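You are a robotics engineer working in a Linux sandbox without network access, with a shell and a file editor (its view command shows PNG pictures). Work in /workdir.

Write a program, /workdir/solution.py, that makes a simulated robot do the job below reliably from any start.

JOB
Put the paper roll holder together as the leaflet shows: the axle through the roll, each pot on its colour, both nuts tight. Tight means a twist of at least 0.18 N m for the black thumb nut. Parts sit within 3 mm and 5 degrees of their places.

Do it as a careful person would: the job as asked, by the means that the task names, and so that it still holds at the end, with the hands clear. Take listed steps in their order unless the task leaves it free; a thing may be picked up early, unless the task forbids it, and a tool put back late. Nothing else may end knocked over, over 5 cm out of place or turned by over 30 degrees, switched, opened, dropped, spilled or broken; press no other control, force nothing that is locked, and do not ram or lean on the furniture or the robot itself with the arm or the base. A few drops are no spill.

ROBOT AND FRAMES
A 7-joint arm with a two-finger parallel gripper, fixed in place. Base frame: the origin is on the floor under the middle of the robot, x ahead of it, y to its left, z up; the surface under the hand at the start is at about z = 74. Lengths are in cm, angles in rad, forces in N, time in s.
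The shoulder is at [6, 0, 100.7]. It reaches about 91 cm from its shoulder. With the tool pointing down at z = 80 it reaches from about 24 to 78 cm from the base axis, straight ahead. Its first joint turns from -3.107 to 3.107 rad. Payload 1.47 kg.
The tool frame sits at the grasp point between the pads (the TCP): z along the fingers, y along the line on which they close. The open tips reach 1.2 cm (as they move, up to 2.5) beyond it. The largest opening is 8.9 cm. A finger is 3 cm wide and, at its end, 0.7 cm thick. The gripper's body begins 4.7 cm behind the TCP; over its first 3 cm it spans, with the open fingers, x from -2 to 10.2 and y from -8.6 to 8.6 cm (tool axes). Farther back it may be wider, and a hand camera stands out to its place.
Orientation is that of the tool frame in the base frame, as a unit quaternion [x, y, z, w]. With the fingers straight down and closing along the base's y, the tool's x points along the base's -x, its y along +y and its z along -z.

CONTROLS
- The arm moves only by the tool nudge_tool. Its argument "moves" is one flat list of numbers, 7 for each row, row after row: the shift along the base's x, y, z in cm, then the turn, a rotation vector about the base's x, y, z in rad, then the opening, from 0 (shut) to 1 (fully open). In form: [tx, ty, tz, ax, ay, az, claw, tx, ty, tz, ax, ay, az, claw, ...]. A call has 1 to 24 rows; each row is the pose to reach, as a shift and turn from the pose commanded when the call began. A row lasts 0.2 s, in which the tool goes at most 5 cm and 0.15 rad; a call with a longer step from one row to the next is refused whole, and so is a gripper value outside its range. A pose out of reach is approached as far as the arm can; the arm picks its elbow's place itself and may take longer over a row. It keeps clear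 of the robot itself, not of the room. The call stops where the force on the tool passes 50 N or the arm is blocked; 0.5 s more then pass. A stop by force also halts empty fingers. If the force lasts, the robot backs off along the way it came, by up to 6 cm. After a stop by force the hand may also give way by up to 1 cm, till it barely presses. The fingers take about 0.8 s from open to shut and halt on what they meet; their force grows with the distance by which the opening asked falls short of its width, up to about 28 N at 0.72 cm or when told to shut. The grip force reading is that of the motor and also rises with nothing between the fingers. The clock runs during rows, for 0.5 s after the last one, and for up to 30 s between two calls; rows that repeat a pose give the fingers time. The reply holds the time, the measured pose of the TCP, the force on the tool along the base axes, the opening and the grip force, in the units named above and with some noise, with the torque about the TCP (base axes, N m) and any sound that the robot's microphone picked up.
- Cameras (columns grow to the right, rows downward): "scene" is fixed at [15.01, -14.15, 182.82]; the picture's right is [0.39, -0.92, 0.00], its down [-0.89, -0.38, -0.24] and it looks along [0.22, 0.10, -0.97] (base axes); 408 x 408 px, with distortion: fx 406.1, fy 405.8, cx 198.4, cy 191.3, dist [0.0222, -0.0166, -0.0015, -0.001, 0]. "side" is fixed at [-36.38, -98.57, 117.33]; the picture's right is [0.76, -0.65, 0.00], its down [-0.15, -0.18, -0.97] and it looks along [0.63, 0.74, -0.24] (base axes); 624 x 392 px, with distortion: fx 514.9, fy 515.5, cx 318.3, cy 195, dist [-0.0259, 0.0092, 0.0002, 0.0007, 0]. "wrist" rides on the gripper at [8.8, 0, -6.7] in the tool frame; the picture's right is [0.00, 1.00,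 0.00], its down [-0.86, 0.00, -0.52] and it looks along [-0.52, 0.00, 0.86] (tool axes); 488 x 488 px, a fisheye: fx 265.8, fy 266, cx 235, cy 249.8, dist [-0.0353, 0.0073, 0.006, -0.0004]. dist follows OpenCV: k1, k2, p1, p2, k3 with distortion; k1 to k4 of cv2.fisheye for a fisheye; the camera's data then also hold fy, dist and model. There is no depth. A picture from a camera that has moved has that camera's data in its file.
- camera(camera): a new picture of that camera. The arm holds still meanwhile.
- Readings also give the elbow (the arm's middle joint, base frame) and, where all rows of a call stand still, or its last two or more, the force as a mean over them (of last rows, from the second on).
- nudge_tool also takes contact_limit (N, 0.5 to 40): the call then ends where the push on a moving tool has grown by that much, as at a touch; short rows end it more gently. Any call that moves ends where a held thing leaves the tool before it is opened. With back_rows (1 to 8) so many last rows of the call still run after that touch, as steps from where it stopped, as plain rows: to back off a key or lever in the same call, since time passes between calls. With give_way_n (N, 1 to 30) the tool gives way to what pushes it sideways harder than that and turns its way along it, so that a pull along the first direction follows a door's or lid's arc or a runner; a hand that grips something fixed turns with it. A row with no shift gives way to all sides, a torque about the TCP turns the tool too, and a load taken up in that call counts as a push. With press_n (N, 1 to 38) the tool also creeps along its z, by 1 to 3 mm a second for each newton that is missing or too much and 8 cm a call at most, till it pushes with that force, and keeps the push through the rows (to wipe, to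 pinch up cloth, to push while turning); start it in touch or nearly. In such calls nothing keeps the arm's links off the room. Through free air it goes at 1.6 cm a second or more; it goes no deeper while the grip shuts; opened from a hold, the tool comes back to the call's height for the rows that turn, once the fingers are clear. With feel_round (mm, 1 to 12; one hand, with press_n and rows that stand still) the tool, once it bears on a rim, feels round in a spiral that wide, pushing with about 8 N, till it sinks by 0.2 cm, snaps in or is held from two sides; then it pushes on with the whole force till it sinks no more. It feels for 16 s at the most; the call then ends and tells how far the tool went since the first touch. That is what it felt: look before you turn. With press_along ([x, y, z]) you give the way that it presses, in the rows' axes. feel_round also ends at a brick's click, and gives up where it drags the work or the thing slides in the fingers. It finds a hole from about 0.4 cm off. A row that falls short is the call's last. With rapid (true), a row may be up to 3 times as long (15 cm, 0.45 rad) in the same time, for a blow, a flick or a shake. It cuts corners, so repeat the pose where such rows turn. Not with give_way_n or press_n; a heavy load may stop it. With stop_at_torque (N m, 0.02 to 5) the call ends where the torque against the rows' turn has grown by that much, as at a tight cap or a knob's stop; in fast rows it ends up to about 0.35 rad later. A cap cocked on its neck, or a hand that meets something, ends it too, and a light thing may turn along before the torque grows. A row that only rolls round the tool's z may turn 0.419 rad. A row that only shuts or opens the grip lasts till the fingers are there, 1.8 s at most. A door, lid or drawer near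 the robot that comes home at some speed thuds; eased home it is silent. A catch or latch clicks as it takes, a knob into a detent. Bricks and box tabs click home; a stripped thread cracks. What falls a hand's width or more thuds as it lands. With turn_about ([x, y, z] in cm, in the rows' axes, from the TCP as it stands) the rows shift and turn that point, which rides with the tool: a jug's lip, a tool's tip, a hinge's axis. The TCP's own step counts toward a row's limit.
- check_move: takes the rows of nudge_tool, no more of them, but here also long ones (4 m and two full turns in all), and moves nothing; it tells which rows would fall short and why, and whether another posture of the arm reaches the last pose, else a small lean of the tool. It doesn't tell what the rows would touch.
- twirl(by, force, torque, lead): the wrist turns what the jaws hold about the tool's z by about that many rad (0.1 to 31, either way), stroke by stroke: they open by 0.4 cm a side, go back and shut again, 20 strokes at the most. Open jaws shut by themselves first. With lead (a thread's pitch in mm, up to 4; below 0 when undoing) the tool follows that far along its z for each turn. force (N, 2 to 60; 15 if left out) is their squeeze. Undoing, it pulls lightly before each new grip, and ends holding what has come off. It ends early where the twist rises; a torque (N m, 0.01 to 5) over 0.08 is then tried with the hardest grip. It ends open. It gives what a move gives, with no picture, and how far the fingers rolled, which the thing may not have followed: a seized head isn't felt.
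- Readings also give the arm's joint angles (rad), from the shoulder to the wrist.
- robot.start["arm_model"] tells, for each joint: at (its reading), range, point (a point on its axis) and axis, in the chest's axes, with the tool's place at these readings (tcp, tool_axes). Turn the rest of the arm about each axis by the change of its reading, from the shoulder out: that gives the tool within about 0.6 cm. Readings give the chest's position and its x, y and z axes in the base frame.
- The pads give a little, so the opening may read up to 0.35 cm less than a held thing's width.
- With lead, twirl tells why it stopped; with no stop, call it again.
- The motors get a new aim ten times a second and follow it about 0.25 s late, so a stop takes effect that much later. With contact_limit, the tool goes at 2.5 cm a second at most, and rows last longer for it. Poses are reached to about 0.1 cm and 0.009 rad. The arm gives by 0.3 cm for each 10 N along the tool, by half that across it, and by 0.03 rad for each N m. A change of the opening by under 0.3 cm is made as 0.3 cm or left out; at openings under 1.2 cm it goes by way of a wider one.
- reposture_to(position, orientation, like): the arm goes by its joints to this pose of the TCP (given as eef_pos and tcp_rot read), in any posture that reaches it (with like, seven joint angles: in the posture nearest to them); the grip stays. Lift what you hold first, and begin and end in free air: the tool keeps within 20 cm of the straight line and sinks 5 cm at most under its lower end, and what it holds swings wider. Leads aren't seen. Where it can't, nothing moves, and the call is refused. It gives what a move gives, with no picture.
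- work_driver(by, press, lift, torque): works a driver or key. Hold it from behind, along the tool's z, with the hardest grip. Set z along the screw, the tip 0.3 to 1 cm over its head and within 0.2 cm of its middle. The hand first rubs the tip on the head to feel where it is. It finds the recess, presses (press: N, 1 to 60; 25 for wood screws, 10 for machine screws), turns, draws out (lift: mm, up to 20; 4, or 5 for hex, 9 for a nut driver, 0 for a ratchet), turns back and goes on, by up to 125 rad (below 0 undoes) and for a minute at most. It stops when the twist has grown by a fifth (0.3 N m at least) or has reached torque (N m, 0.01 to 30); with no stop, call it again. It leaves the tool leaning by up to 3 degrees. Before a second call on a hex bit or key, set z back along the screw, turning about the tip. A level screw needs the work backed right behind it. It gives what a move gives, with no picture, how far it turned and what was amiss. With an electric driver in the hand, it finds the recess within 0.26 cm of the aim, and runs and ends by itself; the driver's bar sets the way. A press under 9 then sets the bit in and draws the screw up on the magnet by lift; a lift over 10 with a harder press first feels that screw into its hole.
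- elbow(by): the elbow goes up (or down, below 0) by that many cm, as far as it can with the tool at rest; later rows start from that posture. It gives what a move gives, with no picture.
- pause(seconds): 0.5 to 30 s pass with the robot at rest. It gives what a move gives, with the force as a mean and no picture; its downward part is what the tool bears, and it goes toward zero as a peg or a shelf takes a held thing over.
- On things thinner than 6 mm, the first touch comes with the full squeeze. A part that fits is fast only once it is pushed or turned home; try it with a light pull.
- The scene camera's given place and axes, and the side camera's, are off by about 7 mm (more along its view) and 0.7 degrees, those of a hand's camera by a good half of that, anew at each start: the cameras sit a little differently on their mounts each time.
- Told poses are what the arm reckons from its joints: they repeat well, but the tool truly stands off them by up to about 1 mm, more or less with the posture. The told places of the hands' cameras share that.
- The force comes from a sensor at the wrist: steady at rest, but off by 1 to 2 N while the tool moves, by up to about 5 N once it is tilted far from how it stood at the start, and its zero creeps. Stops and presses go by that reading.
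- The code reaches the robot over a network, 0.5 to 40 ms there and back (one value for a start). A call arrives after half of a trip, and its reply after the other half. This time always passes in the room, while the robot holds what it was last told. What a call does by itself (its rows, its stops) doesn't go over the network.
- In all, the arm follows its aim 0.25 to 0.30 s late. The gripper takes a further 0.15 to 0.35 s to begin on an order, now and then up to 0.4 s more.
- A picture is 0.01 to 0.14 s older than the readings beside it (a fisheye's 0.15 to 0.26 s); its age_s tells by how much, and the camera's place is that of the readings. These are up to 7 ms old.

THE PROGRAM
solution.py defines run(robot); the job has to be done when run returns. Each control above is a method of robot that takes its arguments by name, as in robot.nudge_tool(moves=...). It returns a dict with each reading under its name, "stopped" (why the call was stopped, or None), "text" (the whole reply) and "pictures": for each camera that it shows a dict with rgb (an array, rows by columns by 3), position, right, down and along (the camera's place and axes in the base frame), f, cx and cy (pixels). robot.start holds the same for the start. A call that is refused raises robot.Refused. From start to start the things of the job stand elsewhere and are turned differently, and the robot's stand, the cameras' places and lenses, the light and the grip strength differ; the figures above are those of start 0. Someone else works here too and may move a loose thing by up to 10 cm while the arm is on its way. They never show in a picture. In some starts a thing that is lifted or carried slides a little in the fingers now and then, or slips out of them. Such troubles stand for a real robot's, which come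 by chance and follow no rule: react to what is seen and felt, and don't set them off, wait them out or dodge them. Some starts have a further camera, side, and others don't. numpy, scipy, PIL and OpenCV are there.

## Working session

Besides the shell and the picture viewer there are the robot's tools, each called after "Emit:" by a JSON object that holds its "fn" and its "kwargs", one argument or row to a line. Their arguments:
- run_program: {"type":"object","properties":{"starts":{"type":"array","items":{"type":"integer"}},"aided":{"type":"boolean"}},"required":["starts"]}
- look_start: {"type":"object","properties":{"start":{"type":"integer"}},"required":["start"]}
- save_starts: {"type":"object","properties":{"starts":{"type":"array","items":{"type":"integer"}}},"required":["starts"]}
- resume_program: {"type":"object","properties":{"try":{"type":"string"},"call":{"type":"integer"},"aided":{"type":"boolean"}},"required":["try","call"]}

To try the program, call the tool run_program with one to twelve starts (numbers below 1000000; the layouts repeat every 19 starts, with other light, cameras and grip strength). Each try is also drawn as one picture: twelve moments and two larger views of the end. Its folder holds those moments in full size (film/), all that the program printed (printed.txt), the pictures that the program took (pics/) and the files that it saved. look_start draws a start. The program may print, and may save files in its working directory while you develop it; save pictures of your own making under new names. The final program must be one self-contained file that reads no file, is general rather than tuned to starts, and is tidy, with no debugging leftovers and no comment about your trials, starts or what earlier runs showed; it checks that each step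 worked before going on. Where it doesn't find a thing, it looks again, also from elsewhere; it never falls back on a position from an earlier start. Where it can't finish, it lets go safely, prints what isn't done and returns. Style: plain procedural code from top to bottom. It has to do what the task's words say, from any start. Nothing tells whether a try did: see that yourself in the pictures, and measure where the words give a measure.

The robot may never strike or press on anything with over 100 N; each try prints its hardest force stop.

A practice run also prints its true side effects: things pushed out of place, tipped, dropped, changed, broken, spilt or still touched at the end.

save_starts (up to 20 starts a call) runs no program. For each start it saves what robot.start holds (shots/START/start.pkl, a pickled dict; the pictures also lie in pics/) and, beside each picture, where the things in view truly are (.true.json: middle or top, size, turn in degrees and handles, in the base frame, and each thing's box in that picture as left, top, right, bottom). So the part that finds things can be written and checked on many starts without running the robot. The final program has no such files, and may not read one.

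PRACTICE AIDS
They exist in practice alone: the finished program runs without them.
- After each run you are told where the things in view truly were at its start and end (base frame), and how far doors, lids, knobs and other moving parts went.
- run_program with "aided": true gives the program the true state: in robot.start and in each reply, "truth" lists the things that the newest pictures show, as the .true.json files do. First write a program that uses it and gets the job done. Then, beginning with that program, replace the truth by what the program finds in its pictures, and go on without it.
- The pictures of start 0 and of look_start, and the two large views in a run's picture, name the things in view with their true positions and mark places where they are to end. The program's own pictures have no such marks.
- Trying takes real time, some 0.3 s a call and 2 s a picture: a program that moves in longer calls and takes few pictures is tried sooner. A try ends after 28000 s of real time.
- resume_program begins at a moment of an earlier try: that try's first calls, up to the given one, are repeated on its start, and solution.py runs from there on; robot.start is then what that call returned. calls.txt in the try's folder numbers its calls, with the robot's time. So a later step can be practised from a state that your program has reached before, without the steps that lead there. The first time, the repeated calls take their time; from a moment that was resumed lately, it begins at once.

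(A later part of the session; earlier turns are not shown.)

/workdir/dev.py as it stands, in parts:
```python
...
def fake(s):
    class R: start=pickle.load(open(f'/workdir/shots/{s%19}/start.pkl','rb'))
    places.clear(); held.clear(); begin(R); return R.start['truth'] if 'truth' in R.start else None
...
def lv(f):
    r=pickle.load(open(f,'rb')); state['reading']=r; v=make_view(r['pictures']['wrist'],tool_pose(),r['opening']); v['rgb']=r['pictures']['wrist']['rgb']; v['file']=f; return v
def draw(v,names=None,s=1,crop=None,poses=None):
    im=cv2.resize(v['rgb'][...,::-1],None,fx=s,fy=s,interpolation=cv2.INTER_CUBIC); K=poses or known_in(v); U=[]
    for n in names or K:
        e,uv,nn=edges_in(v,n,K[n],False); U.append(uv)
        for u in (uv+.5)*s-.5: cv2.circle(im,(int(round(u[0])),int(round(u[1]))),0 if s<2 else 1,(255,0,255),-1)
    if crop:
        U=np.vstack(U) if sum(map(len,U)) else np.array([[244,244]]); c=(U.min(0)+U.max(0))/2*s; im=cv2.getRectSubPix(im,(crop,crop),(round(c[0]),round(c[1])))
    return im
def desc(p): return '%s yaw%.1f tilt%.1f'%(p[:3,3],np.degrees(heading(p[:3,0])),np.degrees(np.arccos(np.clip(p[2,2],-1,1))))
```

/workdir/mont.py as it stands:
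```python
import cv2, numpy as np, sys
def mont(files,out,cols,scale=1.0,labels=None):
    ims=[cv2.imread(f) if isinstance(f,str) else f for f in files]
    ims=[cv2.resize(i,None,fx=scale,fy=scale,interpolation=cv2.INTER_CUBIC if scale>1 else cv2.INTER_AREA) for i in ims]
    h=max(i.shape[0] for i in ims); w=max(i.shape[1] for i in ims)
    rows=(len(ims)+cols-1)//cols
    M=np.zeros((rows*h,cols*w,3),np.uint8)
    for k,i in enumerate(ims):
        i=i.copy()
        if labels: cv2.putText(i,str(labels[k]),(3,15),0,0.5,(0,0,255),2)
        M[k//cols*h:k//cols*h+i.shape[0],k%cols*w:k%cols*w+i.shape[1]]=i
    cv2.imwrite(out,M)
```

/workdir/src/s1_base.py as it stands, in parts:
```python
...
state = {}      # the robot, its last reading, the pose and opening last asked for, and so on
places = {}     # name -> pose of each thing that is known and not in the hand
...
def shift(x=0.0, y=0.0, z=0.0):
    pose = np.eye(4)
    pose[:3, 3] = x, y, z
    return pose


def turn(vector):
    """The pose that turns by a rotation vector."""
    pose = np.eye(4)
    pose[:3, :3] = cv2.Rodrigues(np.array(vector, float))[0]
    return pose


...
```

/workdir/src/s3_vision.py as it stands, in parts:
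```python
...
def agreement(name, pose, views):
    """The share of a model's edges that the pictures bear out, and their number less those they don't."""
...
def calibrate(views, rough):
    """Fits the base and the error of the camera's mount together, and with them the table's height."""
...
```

View /workdir/v/a.png

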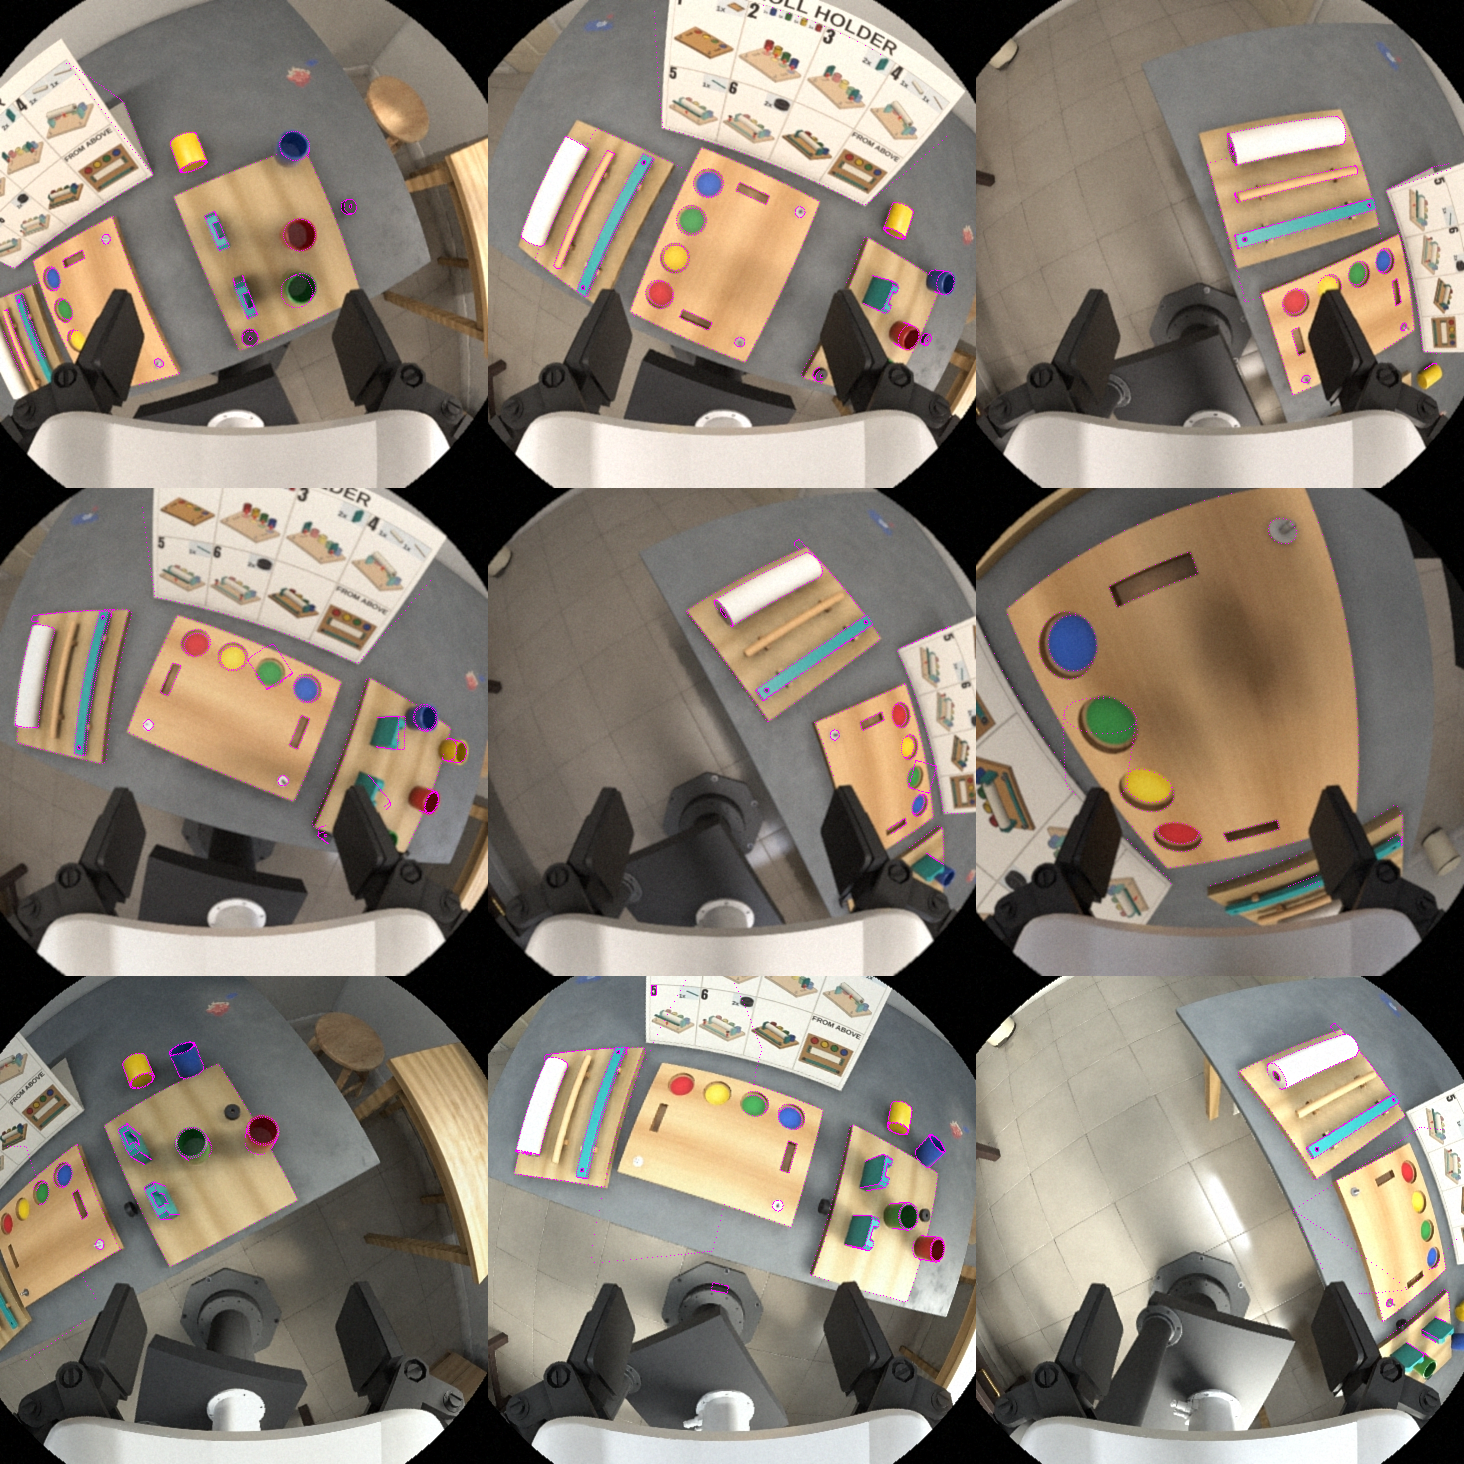

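```bash
cd /workdir; cat > t3.py <<'E'
from dev import *
fake(9); R='runs/006_start9/'
V=[lv(R+n+'.pkl') for n in ['red pot_done','first cheek_pre','second cheek_hover','red pot_hover']]+[lv('runs/009_start9/'+n+'.pkl') for n in ['bar_pre','second nut_pre']]
def T(x,y,z,yaw): return shift(x,y,z)@turn(np.radians(yaw)*Z)
places['base']=T(41.35,13.5,76.3,-90)
import builtins
calibrate(V,2); calibrate(V,0); state['calibrated']=True; print(desc(places['base']),state['mount'][:3,3])
out=[]
def show(n,g,fs,s=4,crop=480,rough=1.0):
    V=[lv(f) for f in fs]; p=fit(n,g,V,(1,1,.1,.02,.02,.1),rough); print(n,desc(p),agreement(n,p,V))
    for v in V: out.append(draw(v,[n],s,crop,{n:p}))
places['parts board']=T(40.3,-18.3,75.8,-1)
show('green pot',T(26,-11.5,78.6,0),[R+'green pot_pre.pkl'])
show('yellow pot',T(49,16.95,78.1,0),[R+'green pot_hover.pkl'],2.4)
show('first cheek',T(35.5,-10.7,78.9,-91),[R+'green pot_pre.pkl',R+'first cheek_pre.pkl'])
show('first nut',T(32.3,-17.4,76.45,0),[R+'green pot_pre.pkl'],8,rough=.5)
show('bar',T(39.9,38.1,77.1,-5),['runs/009_start9/bar_pre.pkl'],1.4)
mont(out,'v/a.png',3)
E
python3 t3.py
```

```text
[41.35 13.64 76.43] yaw-90.2 tilt0.0 [-0.13  0.32  0.22]
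green pot [ 25.73 -11.34  78.59] yaw0.8 tilt2.6 (np.float64(0.5641385673736404), np.float64(16.207676567056943))
yellow pot [49.01 17.02 78.32] yaw0.0 tilt0.4 (np.float64(1.0), np.float64(46.199999999999996))
first cheek [ 35.51 -10.59  79.1 ] yaw-91.0 tilt0.3 (np.float64(0.9291458964188692), np.float64(131.76512151518904))
first nut [ 32.36 -17.34  76.53] yaw0.4 tilt0.3 (np.float64(0.9390981854209128), np.float64(32.76957842320115))
bar [40.   38.28 77.17] yaw-5.3 tilt0.4 (np.float64(0.9387530216439386), np.float64(89.9305559824847))
```

View /workdir/v/a.png

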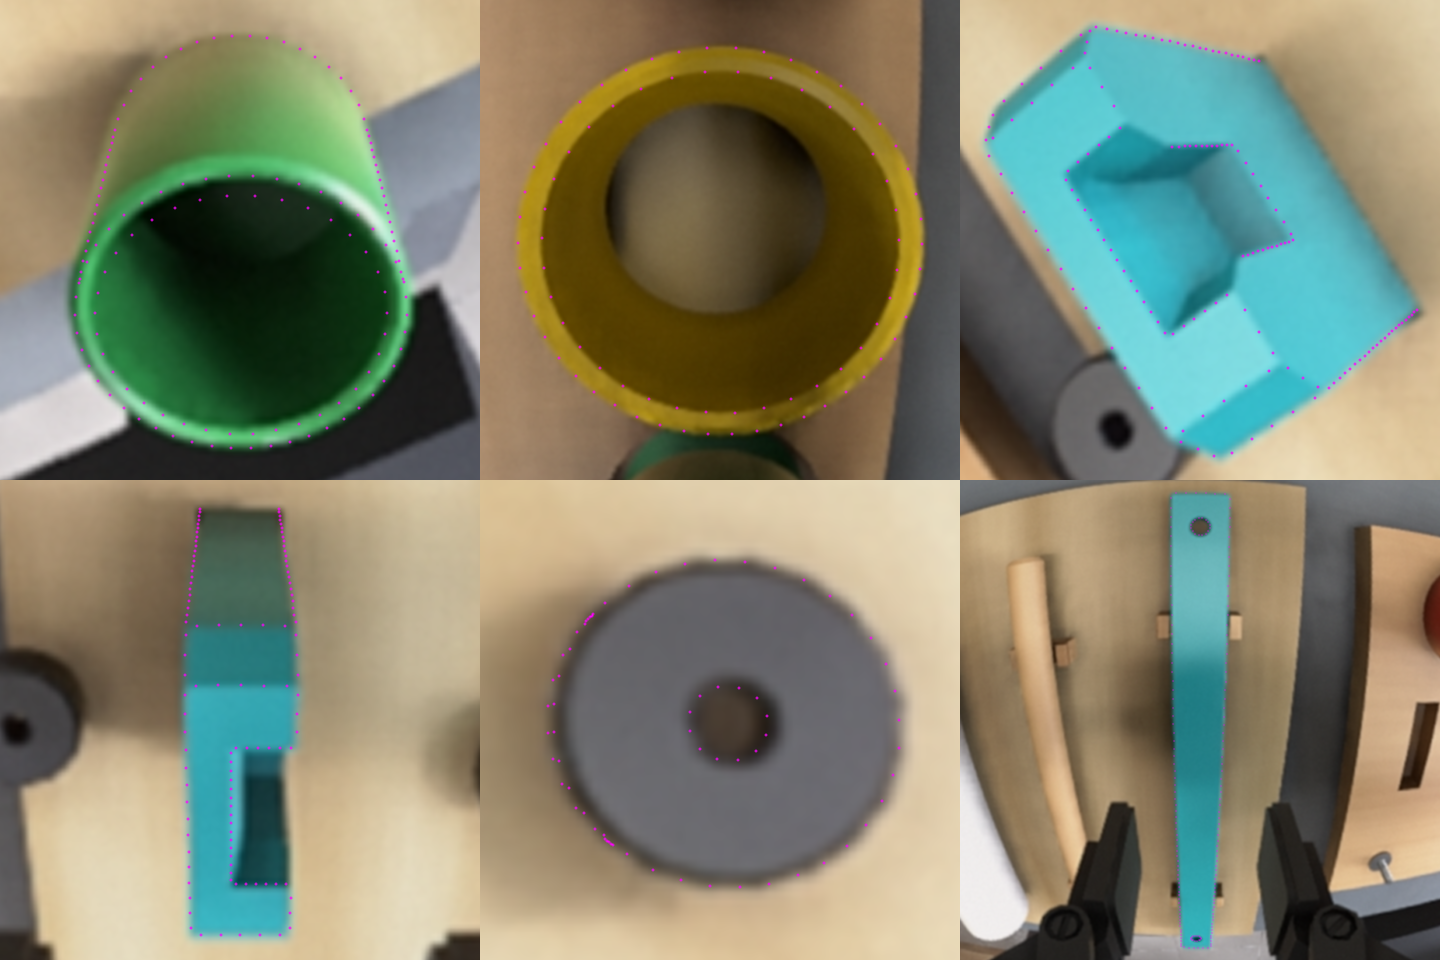

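```bash
cd /workdir; ls; ls src runs; cat src/s1_base.py
```

```text
col.py
col2.py
dev.py
e1.py
e2.py
e3.py
e4.py
explib.py
geo.py
kin.py
lay.py
log.txt
m1.py
m2.py
m3.py
m4.py
meas.py
mont.py
o1.txt
o2.txt
pics
runs
shots
solution.py
src
start0
t1.py
t2.py
t3.py
v
runs:
002_start0
003_start0
003_start4
004_start0
005_start0
005_start1
005_start11
005_start12
005_start16
005_start8
006_start9
007_start9
008_start9
009_start9
010_start13
010_start15
011_start13
012_start13

src:
m2.py
m3.py
m4.py
m5.py
mech.py
mlib.py
s1_base.py
s2_arm.py
s3_vision.py
s4_find.py
"""Puts the paper roll holder together: pots, cheeks, roll on its axle, guide bar, thumb nuts.

Lengths are in cm, angles in rad, and a pose is a 4 x 4 matrix in the robot's base frame.
Each thing has a small model. It is found by its colour in the hand camera's pictures and
then measured by fitting the model's edges to the edges in the pictures.
"""
from functools import lru_cache
from itertools import product

import cv2
import numpy as np
from scipy.spatial import ConvexHull
from scipy.spatial.transform import Rotation

X, Y, Z = np.eye(3)
PI = np.pi

# The kit. Places on the base are counted from the middle of its top.
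BASE_THICK, BOARD_THICK = 2.3, 1.8
RECESS_X = {"red": -10.5, "yellow": -3.5, "green": 3.5, "blue": 10.5}
RECESS_Y, RECESS_DEPTH = 7.6, 1.0
SLOT_X, SLOT_DEPTH = 12.0, 1.2
STUD_X, STUD_Y, STUD_HEIGHT, WASHER = 12.6, -8.8, 2.0, 0.08
POT_RADIUS, POT_HEIGHT = 2.5, 5.6
CHEEK_THICK, CHEEK_WIDTH, CHEEK_HEIGHT, NOTCH_DEPTH = 1.6, 5.6, 8.6, 3.25
ROLL_RADIUS, CORE_RADIUS, ROLL_LENGTH = 2.8, 1.0, 21.0
AXLE_RADIUS, AXLE_LENGTH = 0.8, 23.8
BAR_LENGTH, BAR_WIDTH, BAR_THICK = 28.0, 2.2, 1.0
NUT_RADIUS, NUT_HEIGHT = 1.4, 1.3

POTS = [colour + " pot" for colour in RECESS_X]
CHEEKS = ["first cheek", "second cheek"]
NUTS = ["first nut", "second nut"]
SUPPORTS = ["base", "roll board", "parts board"]
PAINTS = ["red", "yellow", "green", "blue", "teal", "wood", "white", "dark", "edge"]

# The robot.
FULL_OPENING = 8.9
SHOULDER = np.array([6.0, 0.0, 100.7])
CAMERA_POST = np.array([-8.3, 17.5])
WRIST_BEHIND = 24.7

state = {}      # the robot, its last reading, the pose and opening last asked for, and so on
places = {}     # name -> pose of each thing that is known and not in the hand
held = {}       # name -> pose in the tool frame of what the hand carries


class Stuck(Exception):
    """A step cannot go on."""


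# ---------------------------------------------------------------- poses

def shift(x=0.0, y=0.0, z=0.0):
    pose = np.eye(4)
    pose[:3, 3] = x, y, z
    return pose


def turn(vector):
    """The pose that turns by a rotation vector."""
    pose = np.eye(4)
    pose[:3, :3] = cv2.Rodrigues(np.array(vector, float))[0]
    return pose


def turn_of(pose):
    return Rotation.from_matrix(pose[:3, :3]).as_rotvec()


def moved(pose, step, spin=(0, 0, 0)):
    """The pose shifted, and turned about its own origin, in the axes of its parent frame."""
    result = turn(spin) @ pose
    result[:3, 3] = pose[:3, 3] + step
    return result


def between(start, end, share):
    return moved(start, share * (end - start)[:3, 3], share * turn_of(end @ inverse(start)))


def inverse(pose):
    return np.linalg.inv(pose)


def carry(pose, points):
    return np.asarray(points, float) @ pose[:3, :3].T + pose[:3, 3]


def length(vectors):
    return np.linalg.norm(vectors, axis=-1)


def unit(vectors):
    return vectors / (length(vectors)[..., None] + 1e-12)


def wrap(angle):
    return (angle + PI) % (2 * PI) - PI


def heading(vector):
    return np.arctan2(vector[1], vector[0])


def bearing(pose):
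    return heading(pose[:3, 3] - SHOULDER)


def gap(one, other):
    return length((one - other)[:3, 3])


def tool_down(yaw, tilt=0.0):
    """Fingers down with the camera towards yaw; a tilt swings the fingers that way too."""
    return turn(yaw * Z) @ turn(PI * X) @ turn(tilt * Y)


# ---------------------------------------------------------------- models
# An edge sample is a row: point, tangent, the normals of its two faces, sort, paint.
# A sharp edge shows wherever one of its faces does, a round one only in the outline,
# and a rough one serves only to bring the model near.

ROUGH, ROUND, SHARP = range(3)


def circle(radius, x=0.0, y=0.0, corners=36):
    angles = np.arange(corners) * 2 * PI / corners
    return np.c_[x + radius * np.cos(angles), y + radius * np.sin(angles)]


def rectangle(along, across, x=0.0, y=0.0):
    return np.array([(-1, -1), (1, -1), (1, 1), (-1, 1)]) * (along / 2, across / 2) + (x, y)


def edge(start, end, one, other, spacing, sort=SHARP, paint=None):
    start, end = np.array(start, float), np.array(end, float)
    count = max(1, round(length(end - start) / spacing))
    points = start + (np.arange(count)[:, None] + 0.5) / count * (end - start)
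    rest = np.r_[unit(end - start), one, other, sort, PAINTS.index(paint) if paint else -1]
    return np.c_[points, np.tile(rest, (count, 1))]


def sides(profile):
    """Start, end and outward normal of each side of an anticlockwise profile."""
    ends = np.roll(profile, -1, axis=0)
    return [(a, b, unit(np.array([b[1] - a[1], a[0] - b[0], 0]))) for a, b in zip(profile, ends)]


def rim(profile, z, spacing, up=1.0, inward=0.0):
    """The rim of an opening in a flat face, seen from the side that up and inward point to."""
    return np.vstack([edge((*a, z), (*b, z), up * Z - inward * out, up * Z - inward * out, spacing)
                      for a, b, out in sides(profile)])


def patch(profile, z, paint):
    """The outline of a flat patch of paint."""
    return np.vstack([edge((*a, z), (*b, z), Z + 0.1 * out, 0.1 * out - Z, 1.0, ROUGH, paint)
                      for a, b, out in sides(profile)])


def placed(edges, frame):
    directions = edges[:, 3:12].reshape(-1, 3) @ frame[:3, :3].T
    return np.c_[carry(frame, edges[:, :3]), directions.reshape(-1, 9), edges[:, 12:]]


def planes_of(corners):
    return np.unique(ConvexHull(corners).equations.round(4), axis=0)


def prism(profile, low, high, paint, spacing, frame=np.eye(4), more=()):
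    """The model of a convex prism along z, with further edges, all turned by frame."""
    walls = sides(profile)
    edges, sort = list(more), SHARP if len(walls) < 9 else ROUND
    for (a, b, out), before in zip(walls, walls[-1:] + walls):
        edges.append(edge((*a, high), (*b, high), Z, out, spacing, SHARP, paint))
        edges.append(edge((*a, low), (*b, low), -Z, out, spacing, SHARP, paint))
        edges.append(edge((*a, low), (*a, high), before[2], out, spacing, sort, paint))
    edges = placed(np.vstack(edges), frame)
    corners = carry(frame, [(*corner, z) for corner in profile for z in (low, high)])
    cloud = np.vstack([corners, edges[:, :3]])
    cloud = cloud[np.unique((cloud / 0.6).round(), axis=0, return_index=True)[1]]
    return {"edges": edges, "solids": [planes_of(corners)], "corners": corners, "cloud": cloud,
            "paint": paint, "radius": length(corners).max()}


def base_model():
    more = []
    for colour, x in RECESS_X.items():
        disc = circle(2.19, x, RECESS_Y)
        more += [rim(circle(2.55, x, RECESS_Y), 0, 0.5), patch(disc, -0.9, colour),
                 rim(disc, -0.9, 0.5, 0.2, 0.9)]
    for side in (-1, 1):
        more += [rim(rectangle(1.63, 5.63, side * SLOT_X), 0, 0.35),
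                 rim(circle(0.92, side * STUD_X, STUD_Y, 24), WASHER, 0.5)]
    model = prism(rectangle(32, 23), -BASE_THICK, 0, "wood", 0.9, more=more)
    model["edges"][model["edges"][:, 2] < -1.1, 12] = ROUGH
    for side in (-1, 1):
        stud = prism(circle(0.3, side * STUD_X, STUD_Y, 8), 0, STUD_HEIGHT, None, 1.0)
        model["solids"] += stud["solids"]
    return model


def cheek_model():
    """Its notch opens upwards and to +x."""
    top, face, back = CHEEK_HEIGHT / 2, CHEEK_THICK / 2, -0.15
    half = [(CHEEK_WIDTH / 2, -top), (CHEEK_WIDTH / 2, top - 0.8), (2.2, top)]
    profile = np.array(half + [(-y, z) for y, z in half[::-1]])
    model = prism(profile, -face, face, "teal", 0.3, turn(2 * PI / 3 * unit(X + Y + Z)))
    x, y, z = model["edges"][:, :3].T
    floor = top - NOTCH_DEPTH
    notch = [edge((back, -1.2, top), (back, 1.2, top), Z, Z, 0.15),
             edge((face, -0.84, floor), (face, 0.84, floor), X, X, 0.2)]
    for side in (-1, 1):
        notch += [edge((back, side * 1.2, top), (face, side * 1.2, top), Z, Z, 0.15),
                  edge((face, side * 0.84, floor), (face, side * 0.84, top - 0.85), X, X, 0.2)]
    model["edges"] = np.vstack([model["edges"][~((x > 0) & (abs(y) < 1.3) & (z > 0))]] + notch)
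    return model


def make_models():
    lying = turn(PI / 2 * Y)
    mouth = [rim(circle(2.2), POT_HEIGHT / 2, 0.5)]
    core = [rim(circle(CORE_RADIUS, corners=24), side * ROLL_LENGTH / 2, 0.5, side) for side in (-1, 1)]
    holes = [rim(circle(0.36, x, 0, 16), side * BAR_THICK / 2, 0.5, side)
             for x in (-STUD_X, STUD_X) for side in (-1, 1)]
    bore = [rim(circle(0.33, corners=12), side * NUT_HEIGHT / 2, 0.5, side) for side in (-1, 1)]
    board = prism(rectangle(30, 25), -BOARD_THICK, 0, "wood", 1.0)
    wedge = np.array([(-9.65, 0), (9.65, 0), (0, 26.5)])
    models = {
        "base": base_model(), "roll board": board, "parts board": board,
        "leaflet": prism(wedge, -21, 21, "white", 1.0, turn(PI / 2 * X)),
        "roll": prism(circle(ROLL_RADIUS, corners=48), -ROLL_LENGTH / 2, ROLL_LENGTH / 2, "white", 0.5,
                      lying, core),
        "axle": prism(circle(AXLE_RADIUS, corners=24), -AXLE_LENGTH / 2, AXLE_LENGTH / 2, "wood", 0.4, lying),
        "bar": prism(rectangle(BAR_LENGTH, BAR_WIDTH), -BAR_THICK / 2, BAR_THICK / 2, "teal", 0.4, more=holes),
    }
    for colour in RECESS_X:
        models[colour + " pot"] = prism(circle(POT_RADIUS, corners=48), -POT_HEIGHT / 2, POT_HEIGHT / 2,
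                                        colour, 0.3, more=mouth)
    for cheek, nut in zip(CHEEKS, NUTS):
        models[cheek] = cheek_model()
        models[nut] = prism(circle(NUT_RADIUS), -NUT_HEIGHT / 2, NUT_HEIGHT / 2, "dark", 0.25, more=bore)
    return models


MODELS = make_models()


def kind_of(name):
    return name.split()[-1]


def tip_reach(opening):
    """How far the finger tips reach beyond the TCP at an opening."""
    return np.sqrt(5.5 ** 2 - (3.5465 - (FULL_OPENING - opening) / 2) ** 2) - 3.004


@lru_cache(maxsize=None)
def hand_parts(opening):
    """Surface points of the hand's convex parts in the tool frame; the finger blades come first."""
    inner, tip = opening / 2, tip_reach(opening)
    elbow = max(inner + 4.2, 6.3)
    finger = [((-1.5, 1.5, inner, inner + 0.7, tip), (-1.5, 1.5, inner, inner + 1.3, tip - 3.9), 0.5),
              ((-1.5, 1.5, inner, inner + 1.6, tip - 3.9), (-1.5, 1.5, inner, inner + 3.3, tip - 5.8), 0.9),
              ((-1.5, 1.5, inner, inner + 3.3, tip - 5.8), (-1.5, 1.5, 1.0, elbow, -6.5), 1.2),
              ((-1.5, 1.5, 1.0, elbow, -6.5), (-1.5, 1.5, 1.0, elbow, -8.5), 1.5)]
    body = [((-2.7, 2.7, -5.3, 5.3, -4.7), (-3.75, 3.75, -4.5, 4.5, -15.0), 1.4),
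            ((7.2, 10.2, -1.7, 1.7, -5.3), (7.2, 11.8, -1.7, 1.7, -8.2), 1.0),
            ((3.0, 11.8, -1.7, 1.7, -8.2), (3.0, 11.0, -1.7, 1.7, -12.0), 1.8),
            ((-5.6, -3.0, -2.0, 2.0, -7.5), (-5.6, -3.0, -2.0, 2.0, -12.5), 1.8),
            ((-4.0, 4.0, -4.0, 4.0, -15.0), (-4.5, 4.5, -4.5, 4.5, -29.0), 3.0)]
    parts = []
    for (front, back, spacing), side in list(product(finger, (1, -1))) + list(product(body, (1,))):
        sizes = (front[1] - front[0], back[3] - back[2], front[4] - back[4])
        grid = np.array(list(product(*[np.linspace(0, 1, 2 + int(abs(size) / spacing)) for size in sizes])))
        a, b, c = grid[((grid == 0) | (grid == 1)).any(axis=1)].T
        x0, x1, y0, y1, z = (np.array(front) + c[:, None] * (np.array(back) - front)).T
        parts.append(np.c_[x0 + a * (x1 - x0), side * (y0 + b * (y1 - y0)), z])
    return parts


def hand_cloud(opening):
    return np.vstack(hand_parts(round(opening, 1)))


def distance_to(name, pose, points):
    """Distance of each point from a thing; below zero inside it, and rather too small than too great."""
    local = carry(inverse(pose), points)
    corners = MODELS[name]["corners"]
    rough = np.maximum(local - corners.max(axis=0), corners.min(axis=0) - local).max(axis=1)
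    near = rough < 4
    if near.any():
        rough[near] = np.min([(local[near] @ planes[:, :3].T + planes[:, 3]).max(axis=1)
                              for planes in MODELS[name]["solids"]], axis=0)
    return rough


def clearance(points, but=()):
    """The least distance from the points to the table and the known things; the leaflet counts as nearer."""
    least = points[:, 2].min() - state["table"]
    low = points[points[:, 2] < state["table"] + 16]
    for name, pose in places.items():
        if name == "leaflet":
            least = min(least, distance_to(name, pose, points).min() - 0.7)
        elif name not in but and len(low):
            least = min(least, distance_to(name, pose, low).min())
    return least
```

```bash
cd /workdir; cat src/s2_arm.py
```

```text
# ---------------------------------------------------------------- the arm

def arm_at(joints):
    """Each joint's place and axis, and the tool's pose, at these joint angles."""
    model, chain = state["arm"], state["chest"]
    points, axes = [], []
    for point, axis, angle, start in zip(model["point"], model["axis"], joints, model["at"]):
        points.append(chain[:3, :3] @ point + chain[:3, 3])
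        axes.append(chain[:3, :3] @ axis)
        joint = turn(np.multiply(axis, angle - start))
        joint[:3, 3] = point - joint[:3, :3] @ point
        chain = chain @ joint
    tool = shift(*model["tcp"])
    tool[:3, :3] = np.transpose(model["tool_axes"])
    return np.array(points), np.array(axes), chain @ tool


def solve_arm(pose, swivel):
    """Joint angles that give a tool pose with the third joint at swivel, or None."""
    first = bearing(pose @ shift(z=-WRIST_BEHIND))
    joints = np.array([first, 0.2, swivel, 1.6, 0.0, 1.2, wrap(first - heading(pose[:3, 1]) - PI / 2)])
    for _ in range(30):
        points, axes, tool = arm_at(joints)
        error = np.r_[(pose - tool)[:3, 3] / 30, turn_of(pose @ inverse(tool))]
        if abs(error).max() < 1e-3:
            joints[6] = wrap(joints[6])
            return joints
        jacobian = np.vstack([np.cross(axes, tool[:3, 3] - points).T / 30, axes.T])
        jacobian[:, 2] = 0
        step = np.linalg.solve(jacobian.T @ jacobian + 1e-3 * np.eye(7), jacobian.T @ error)
        joints += step * min(1, 0.5 / abs(step).max())
    return None


def within_reach(pose):
    wrist = carry(pose, -WRIST_BEHIND * Z)
    return 24 < length(wrist - SHOULDER) < 71 and length((wrist - SHOULDER)[:2]) > 17


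def posture_for(pose):
    """Joint angles for a tool pose, elbow up, off the joints' ends and the camera's post; or None."""
    if not within_reach(pose):
        return None
    spare = np.array([0.15, 0.15, 0.15, 0.07, 0.15, 0.15, 0.2])
    low, high = np.transpose(state["arm"]["range"]) + (spare, -spare)
    for swivel in (0.0, -0.4, 0.4, -0.8, 0.8):
        joints = solve_arm(pose, swivel)
        if joints is None:
            return None
        if length(arm_at(joints)[0][3, :2] - CAMERA_POST) > 13:
            return joints if (joints > low).all() and (joints < high).all() else None
    return None


def tool_pose():
    """The tool's pose as last measured."""
    pose = shift(*state["reading"]["eef_pos"])
    pose[:3, :3] = Rotation.from_quat(state["reading"]["tcp_rot"]).as_matrix()
    return pose


def command(control, aim, **arguments):
    """Runs one of the robot's controls; aim is where it should leave the tool, if that is known."""
    reading = getattr(state["robot"], control)(**arguments)
    state["reading"] = reading
    state["aim"] = tool_pose()
    if aim is not None and not reading["stopped"] and gap(aim, state["aim"]) < 0.6:
        state["aim"] = aim
    return reading["stopped"]


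def follow(poses, **options):
    """Sends one row for each tool pose; gives why the robot stopped, or None."""
    start, rows = state["aim"], []
    for pose in poses:
        rows += [*(pose - start)[:3, 3], *turn_of(pose @ inverse(start)), state["opening"] / FULL_OPENING]
    return command("nudge_tool", poses[-1], moves=[float(value) for value in rows], **options)


def move(pose, step=3.0, **options):
    """Moves the tool in a straight line, step cm a row; gives why the robot stopped, or None."""
    start = state["aim"]
    count = int(max(gap(pose, start) / step, length(turn_of(pose @ inverse(start))) / 0.12)) + 1
    poses = [between(start, pose, (row + 1) / count) for row in range(count)]
    for first in range(0, count, 24):
        stopped = follow(poses[first:first + 24], **options)
        if stopped:
            return stopped
    return None


def move_by(step, rate=3.0, **options):
    return move(moved(state["aim"], step), rate, **options)


def set_opening(opening):
    """Opens or shuts the fingers; gives the opening that they then have."""
    state["opening"] = float(np.clip(opening, 0, FULL_OPENING))
    follow([state["aim"]] * 2)
    return state["reading"]["opening"]


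def room_at(pose, but=()):
    """Clearance of the hand and its load with the tool at a pose."""
    clouds = [hand_cloud(state["reading"]["opening"])]
    clouds += [carry(grip, MODELS[name]["cloud"]) for name, grip in held.items()]
    return clearance(carry(pose, np.vstack(clouds)), but)


def room_along(start, end):
    """Clearance along a straight move, which may be as tight as it likes next to its start."""
    count = int(gap(start, end) / 1.5) + 1
    allowed = max(0.0, 1.5 - room_at(start))
    return min(room_at(between(start, end, share)) + allowed for share in np.linspace(0, 1, count + 1)[1:])


def lifted(pose, height, pull):
    """The pose raised until hand and load are height above the table, and drawn in towards the robot."""
    clouds = [hand_cloud(state["reading"]["opening"])]
    clouds += [carry(grip, MODELS[name]["cloud"]) for name, grip in held.items()]
    rise = max(0.0, state["table"] + height - carry(pose, np.vstack(clouds))[:, 2].min())
    outward = (pose[:3, 3] - SHOULDER) * (1, 1, 0)
    return moved(pose, rise * Z - unit(outward) * min(pull, max(0.0, length(outward) - 38)))


def find_way(goal):
    """The lowest free way to a pose: up, across by the joints, and down. None if there is none."""
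    ways = sorted(product((5, 8, 11, 14, 19, 30), (0, 8, 16, 28), (0, 8, 16, 28)),
                  key=lambda way: way[0] + 0.3 * (way[1] + way[2]))
    legs = {}
    for height, *pulls in ways:
        for end, (pose, pull) in enumerate(zip((state["aim"], goal), pulls)):
            if (end, height, pull) not in legs:
                via = lifted(pose, height, pull)
                joints = posture_for(via)
                free = joints is not None and room_at(via) > 1.4 and room_along(pose, via) > 1.2
                legs[end, height, pull] = (via, joints) if free else None
        first, last = legs[0, height, pulls[0]], legs[1, height, pulls[1]]
        if first and last:
            count = int(abs((last[1] - first[1]) * (3, 3, 2, 3, 1, 1, 0.8)).max() / 0.1) + 2
            if all(room_at(arm_at(joints)[2]) > 1.4 for joints in np.linspace(first[1], last[1], count)):
                return first, last
    return None


def swing(pose, joints):
    """Goes to a pose by the joints, or straight if the robot refuses that."""
    try:
        return command("reposture_to", pose, position=pose[:3, 3].tolist(), like=joints.tolist(),
                       orientation=Rotation.from_matrix(pose[:3, :3]).as_quat().tolist())
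    except state["robot"].Refused:
        return move(pose)


def travel(goal):
    """Takes the tool to a pose in free air; tells whether it got there."""
    way = find_way(goal)
    if way is None:
        return False
    (start, first), (end, last) = way
    if gap(start, state["aim"]) > 0.3 and move(start):
        return False
    count = int(abs((last - first) * (1, 1, 1, 1, 0.5, 0.5, 0.2)).max() / 0.55) + 1
    for joints in np.linspace(first, last, count + 1)[1:-1]:
        if swing(arm_at(joints)[2], joints):
            return False
    if swing(end, last) or (gap(end, goal) > 0.01 and move(goal)):
        return False
    return gap(tool_pose(), goal) < 0.6


def begin(robot):
    chest = shift(*robot.start["chest position"])
    chest[:3, :3] = np.transpose(robot.start["chest axes"])
    state.update(robot=robot, reading=robot.start, arm=robot.start["arm_model"], chest=chest,
                 opening=FULL_OPENING, table=74.0, mount=np.eye(4), calibrated=False, casts=[])
    state["aim"] = tool_pose()
```

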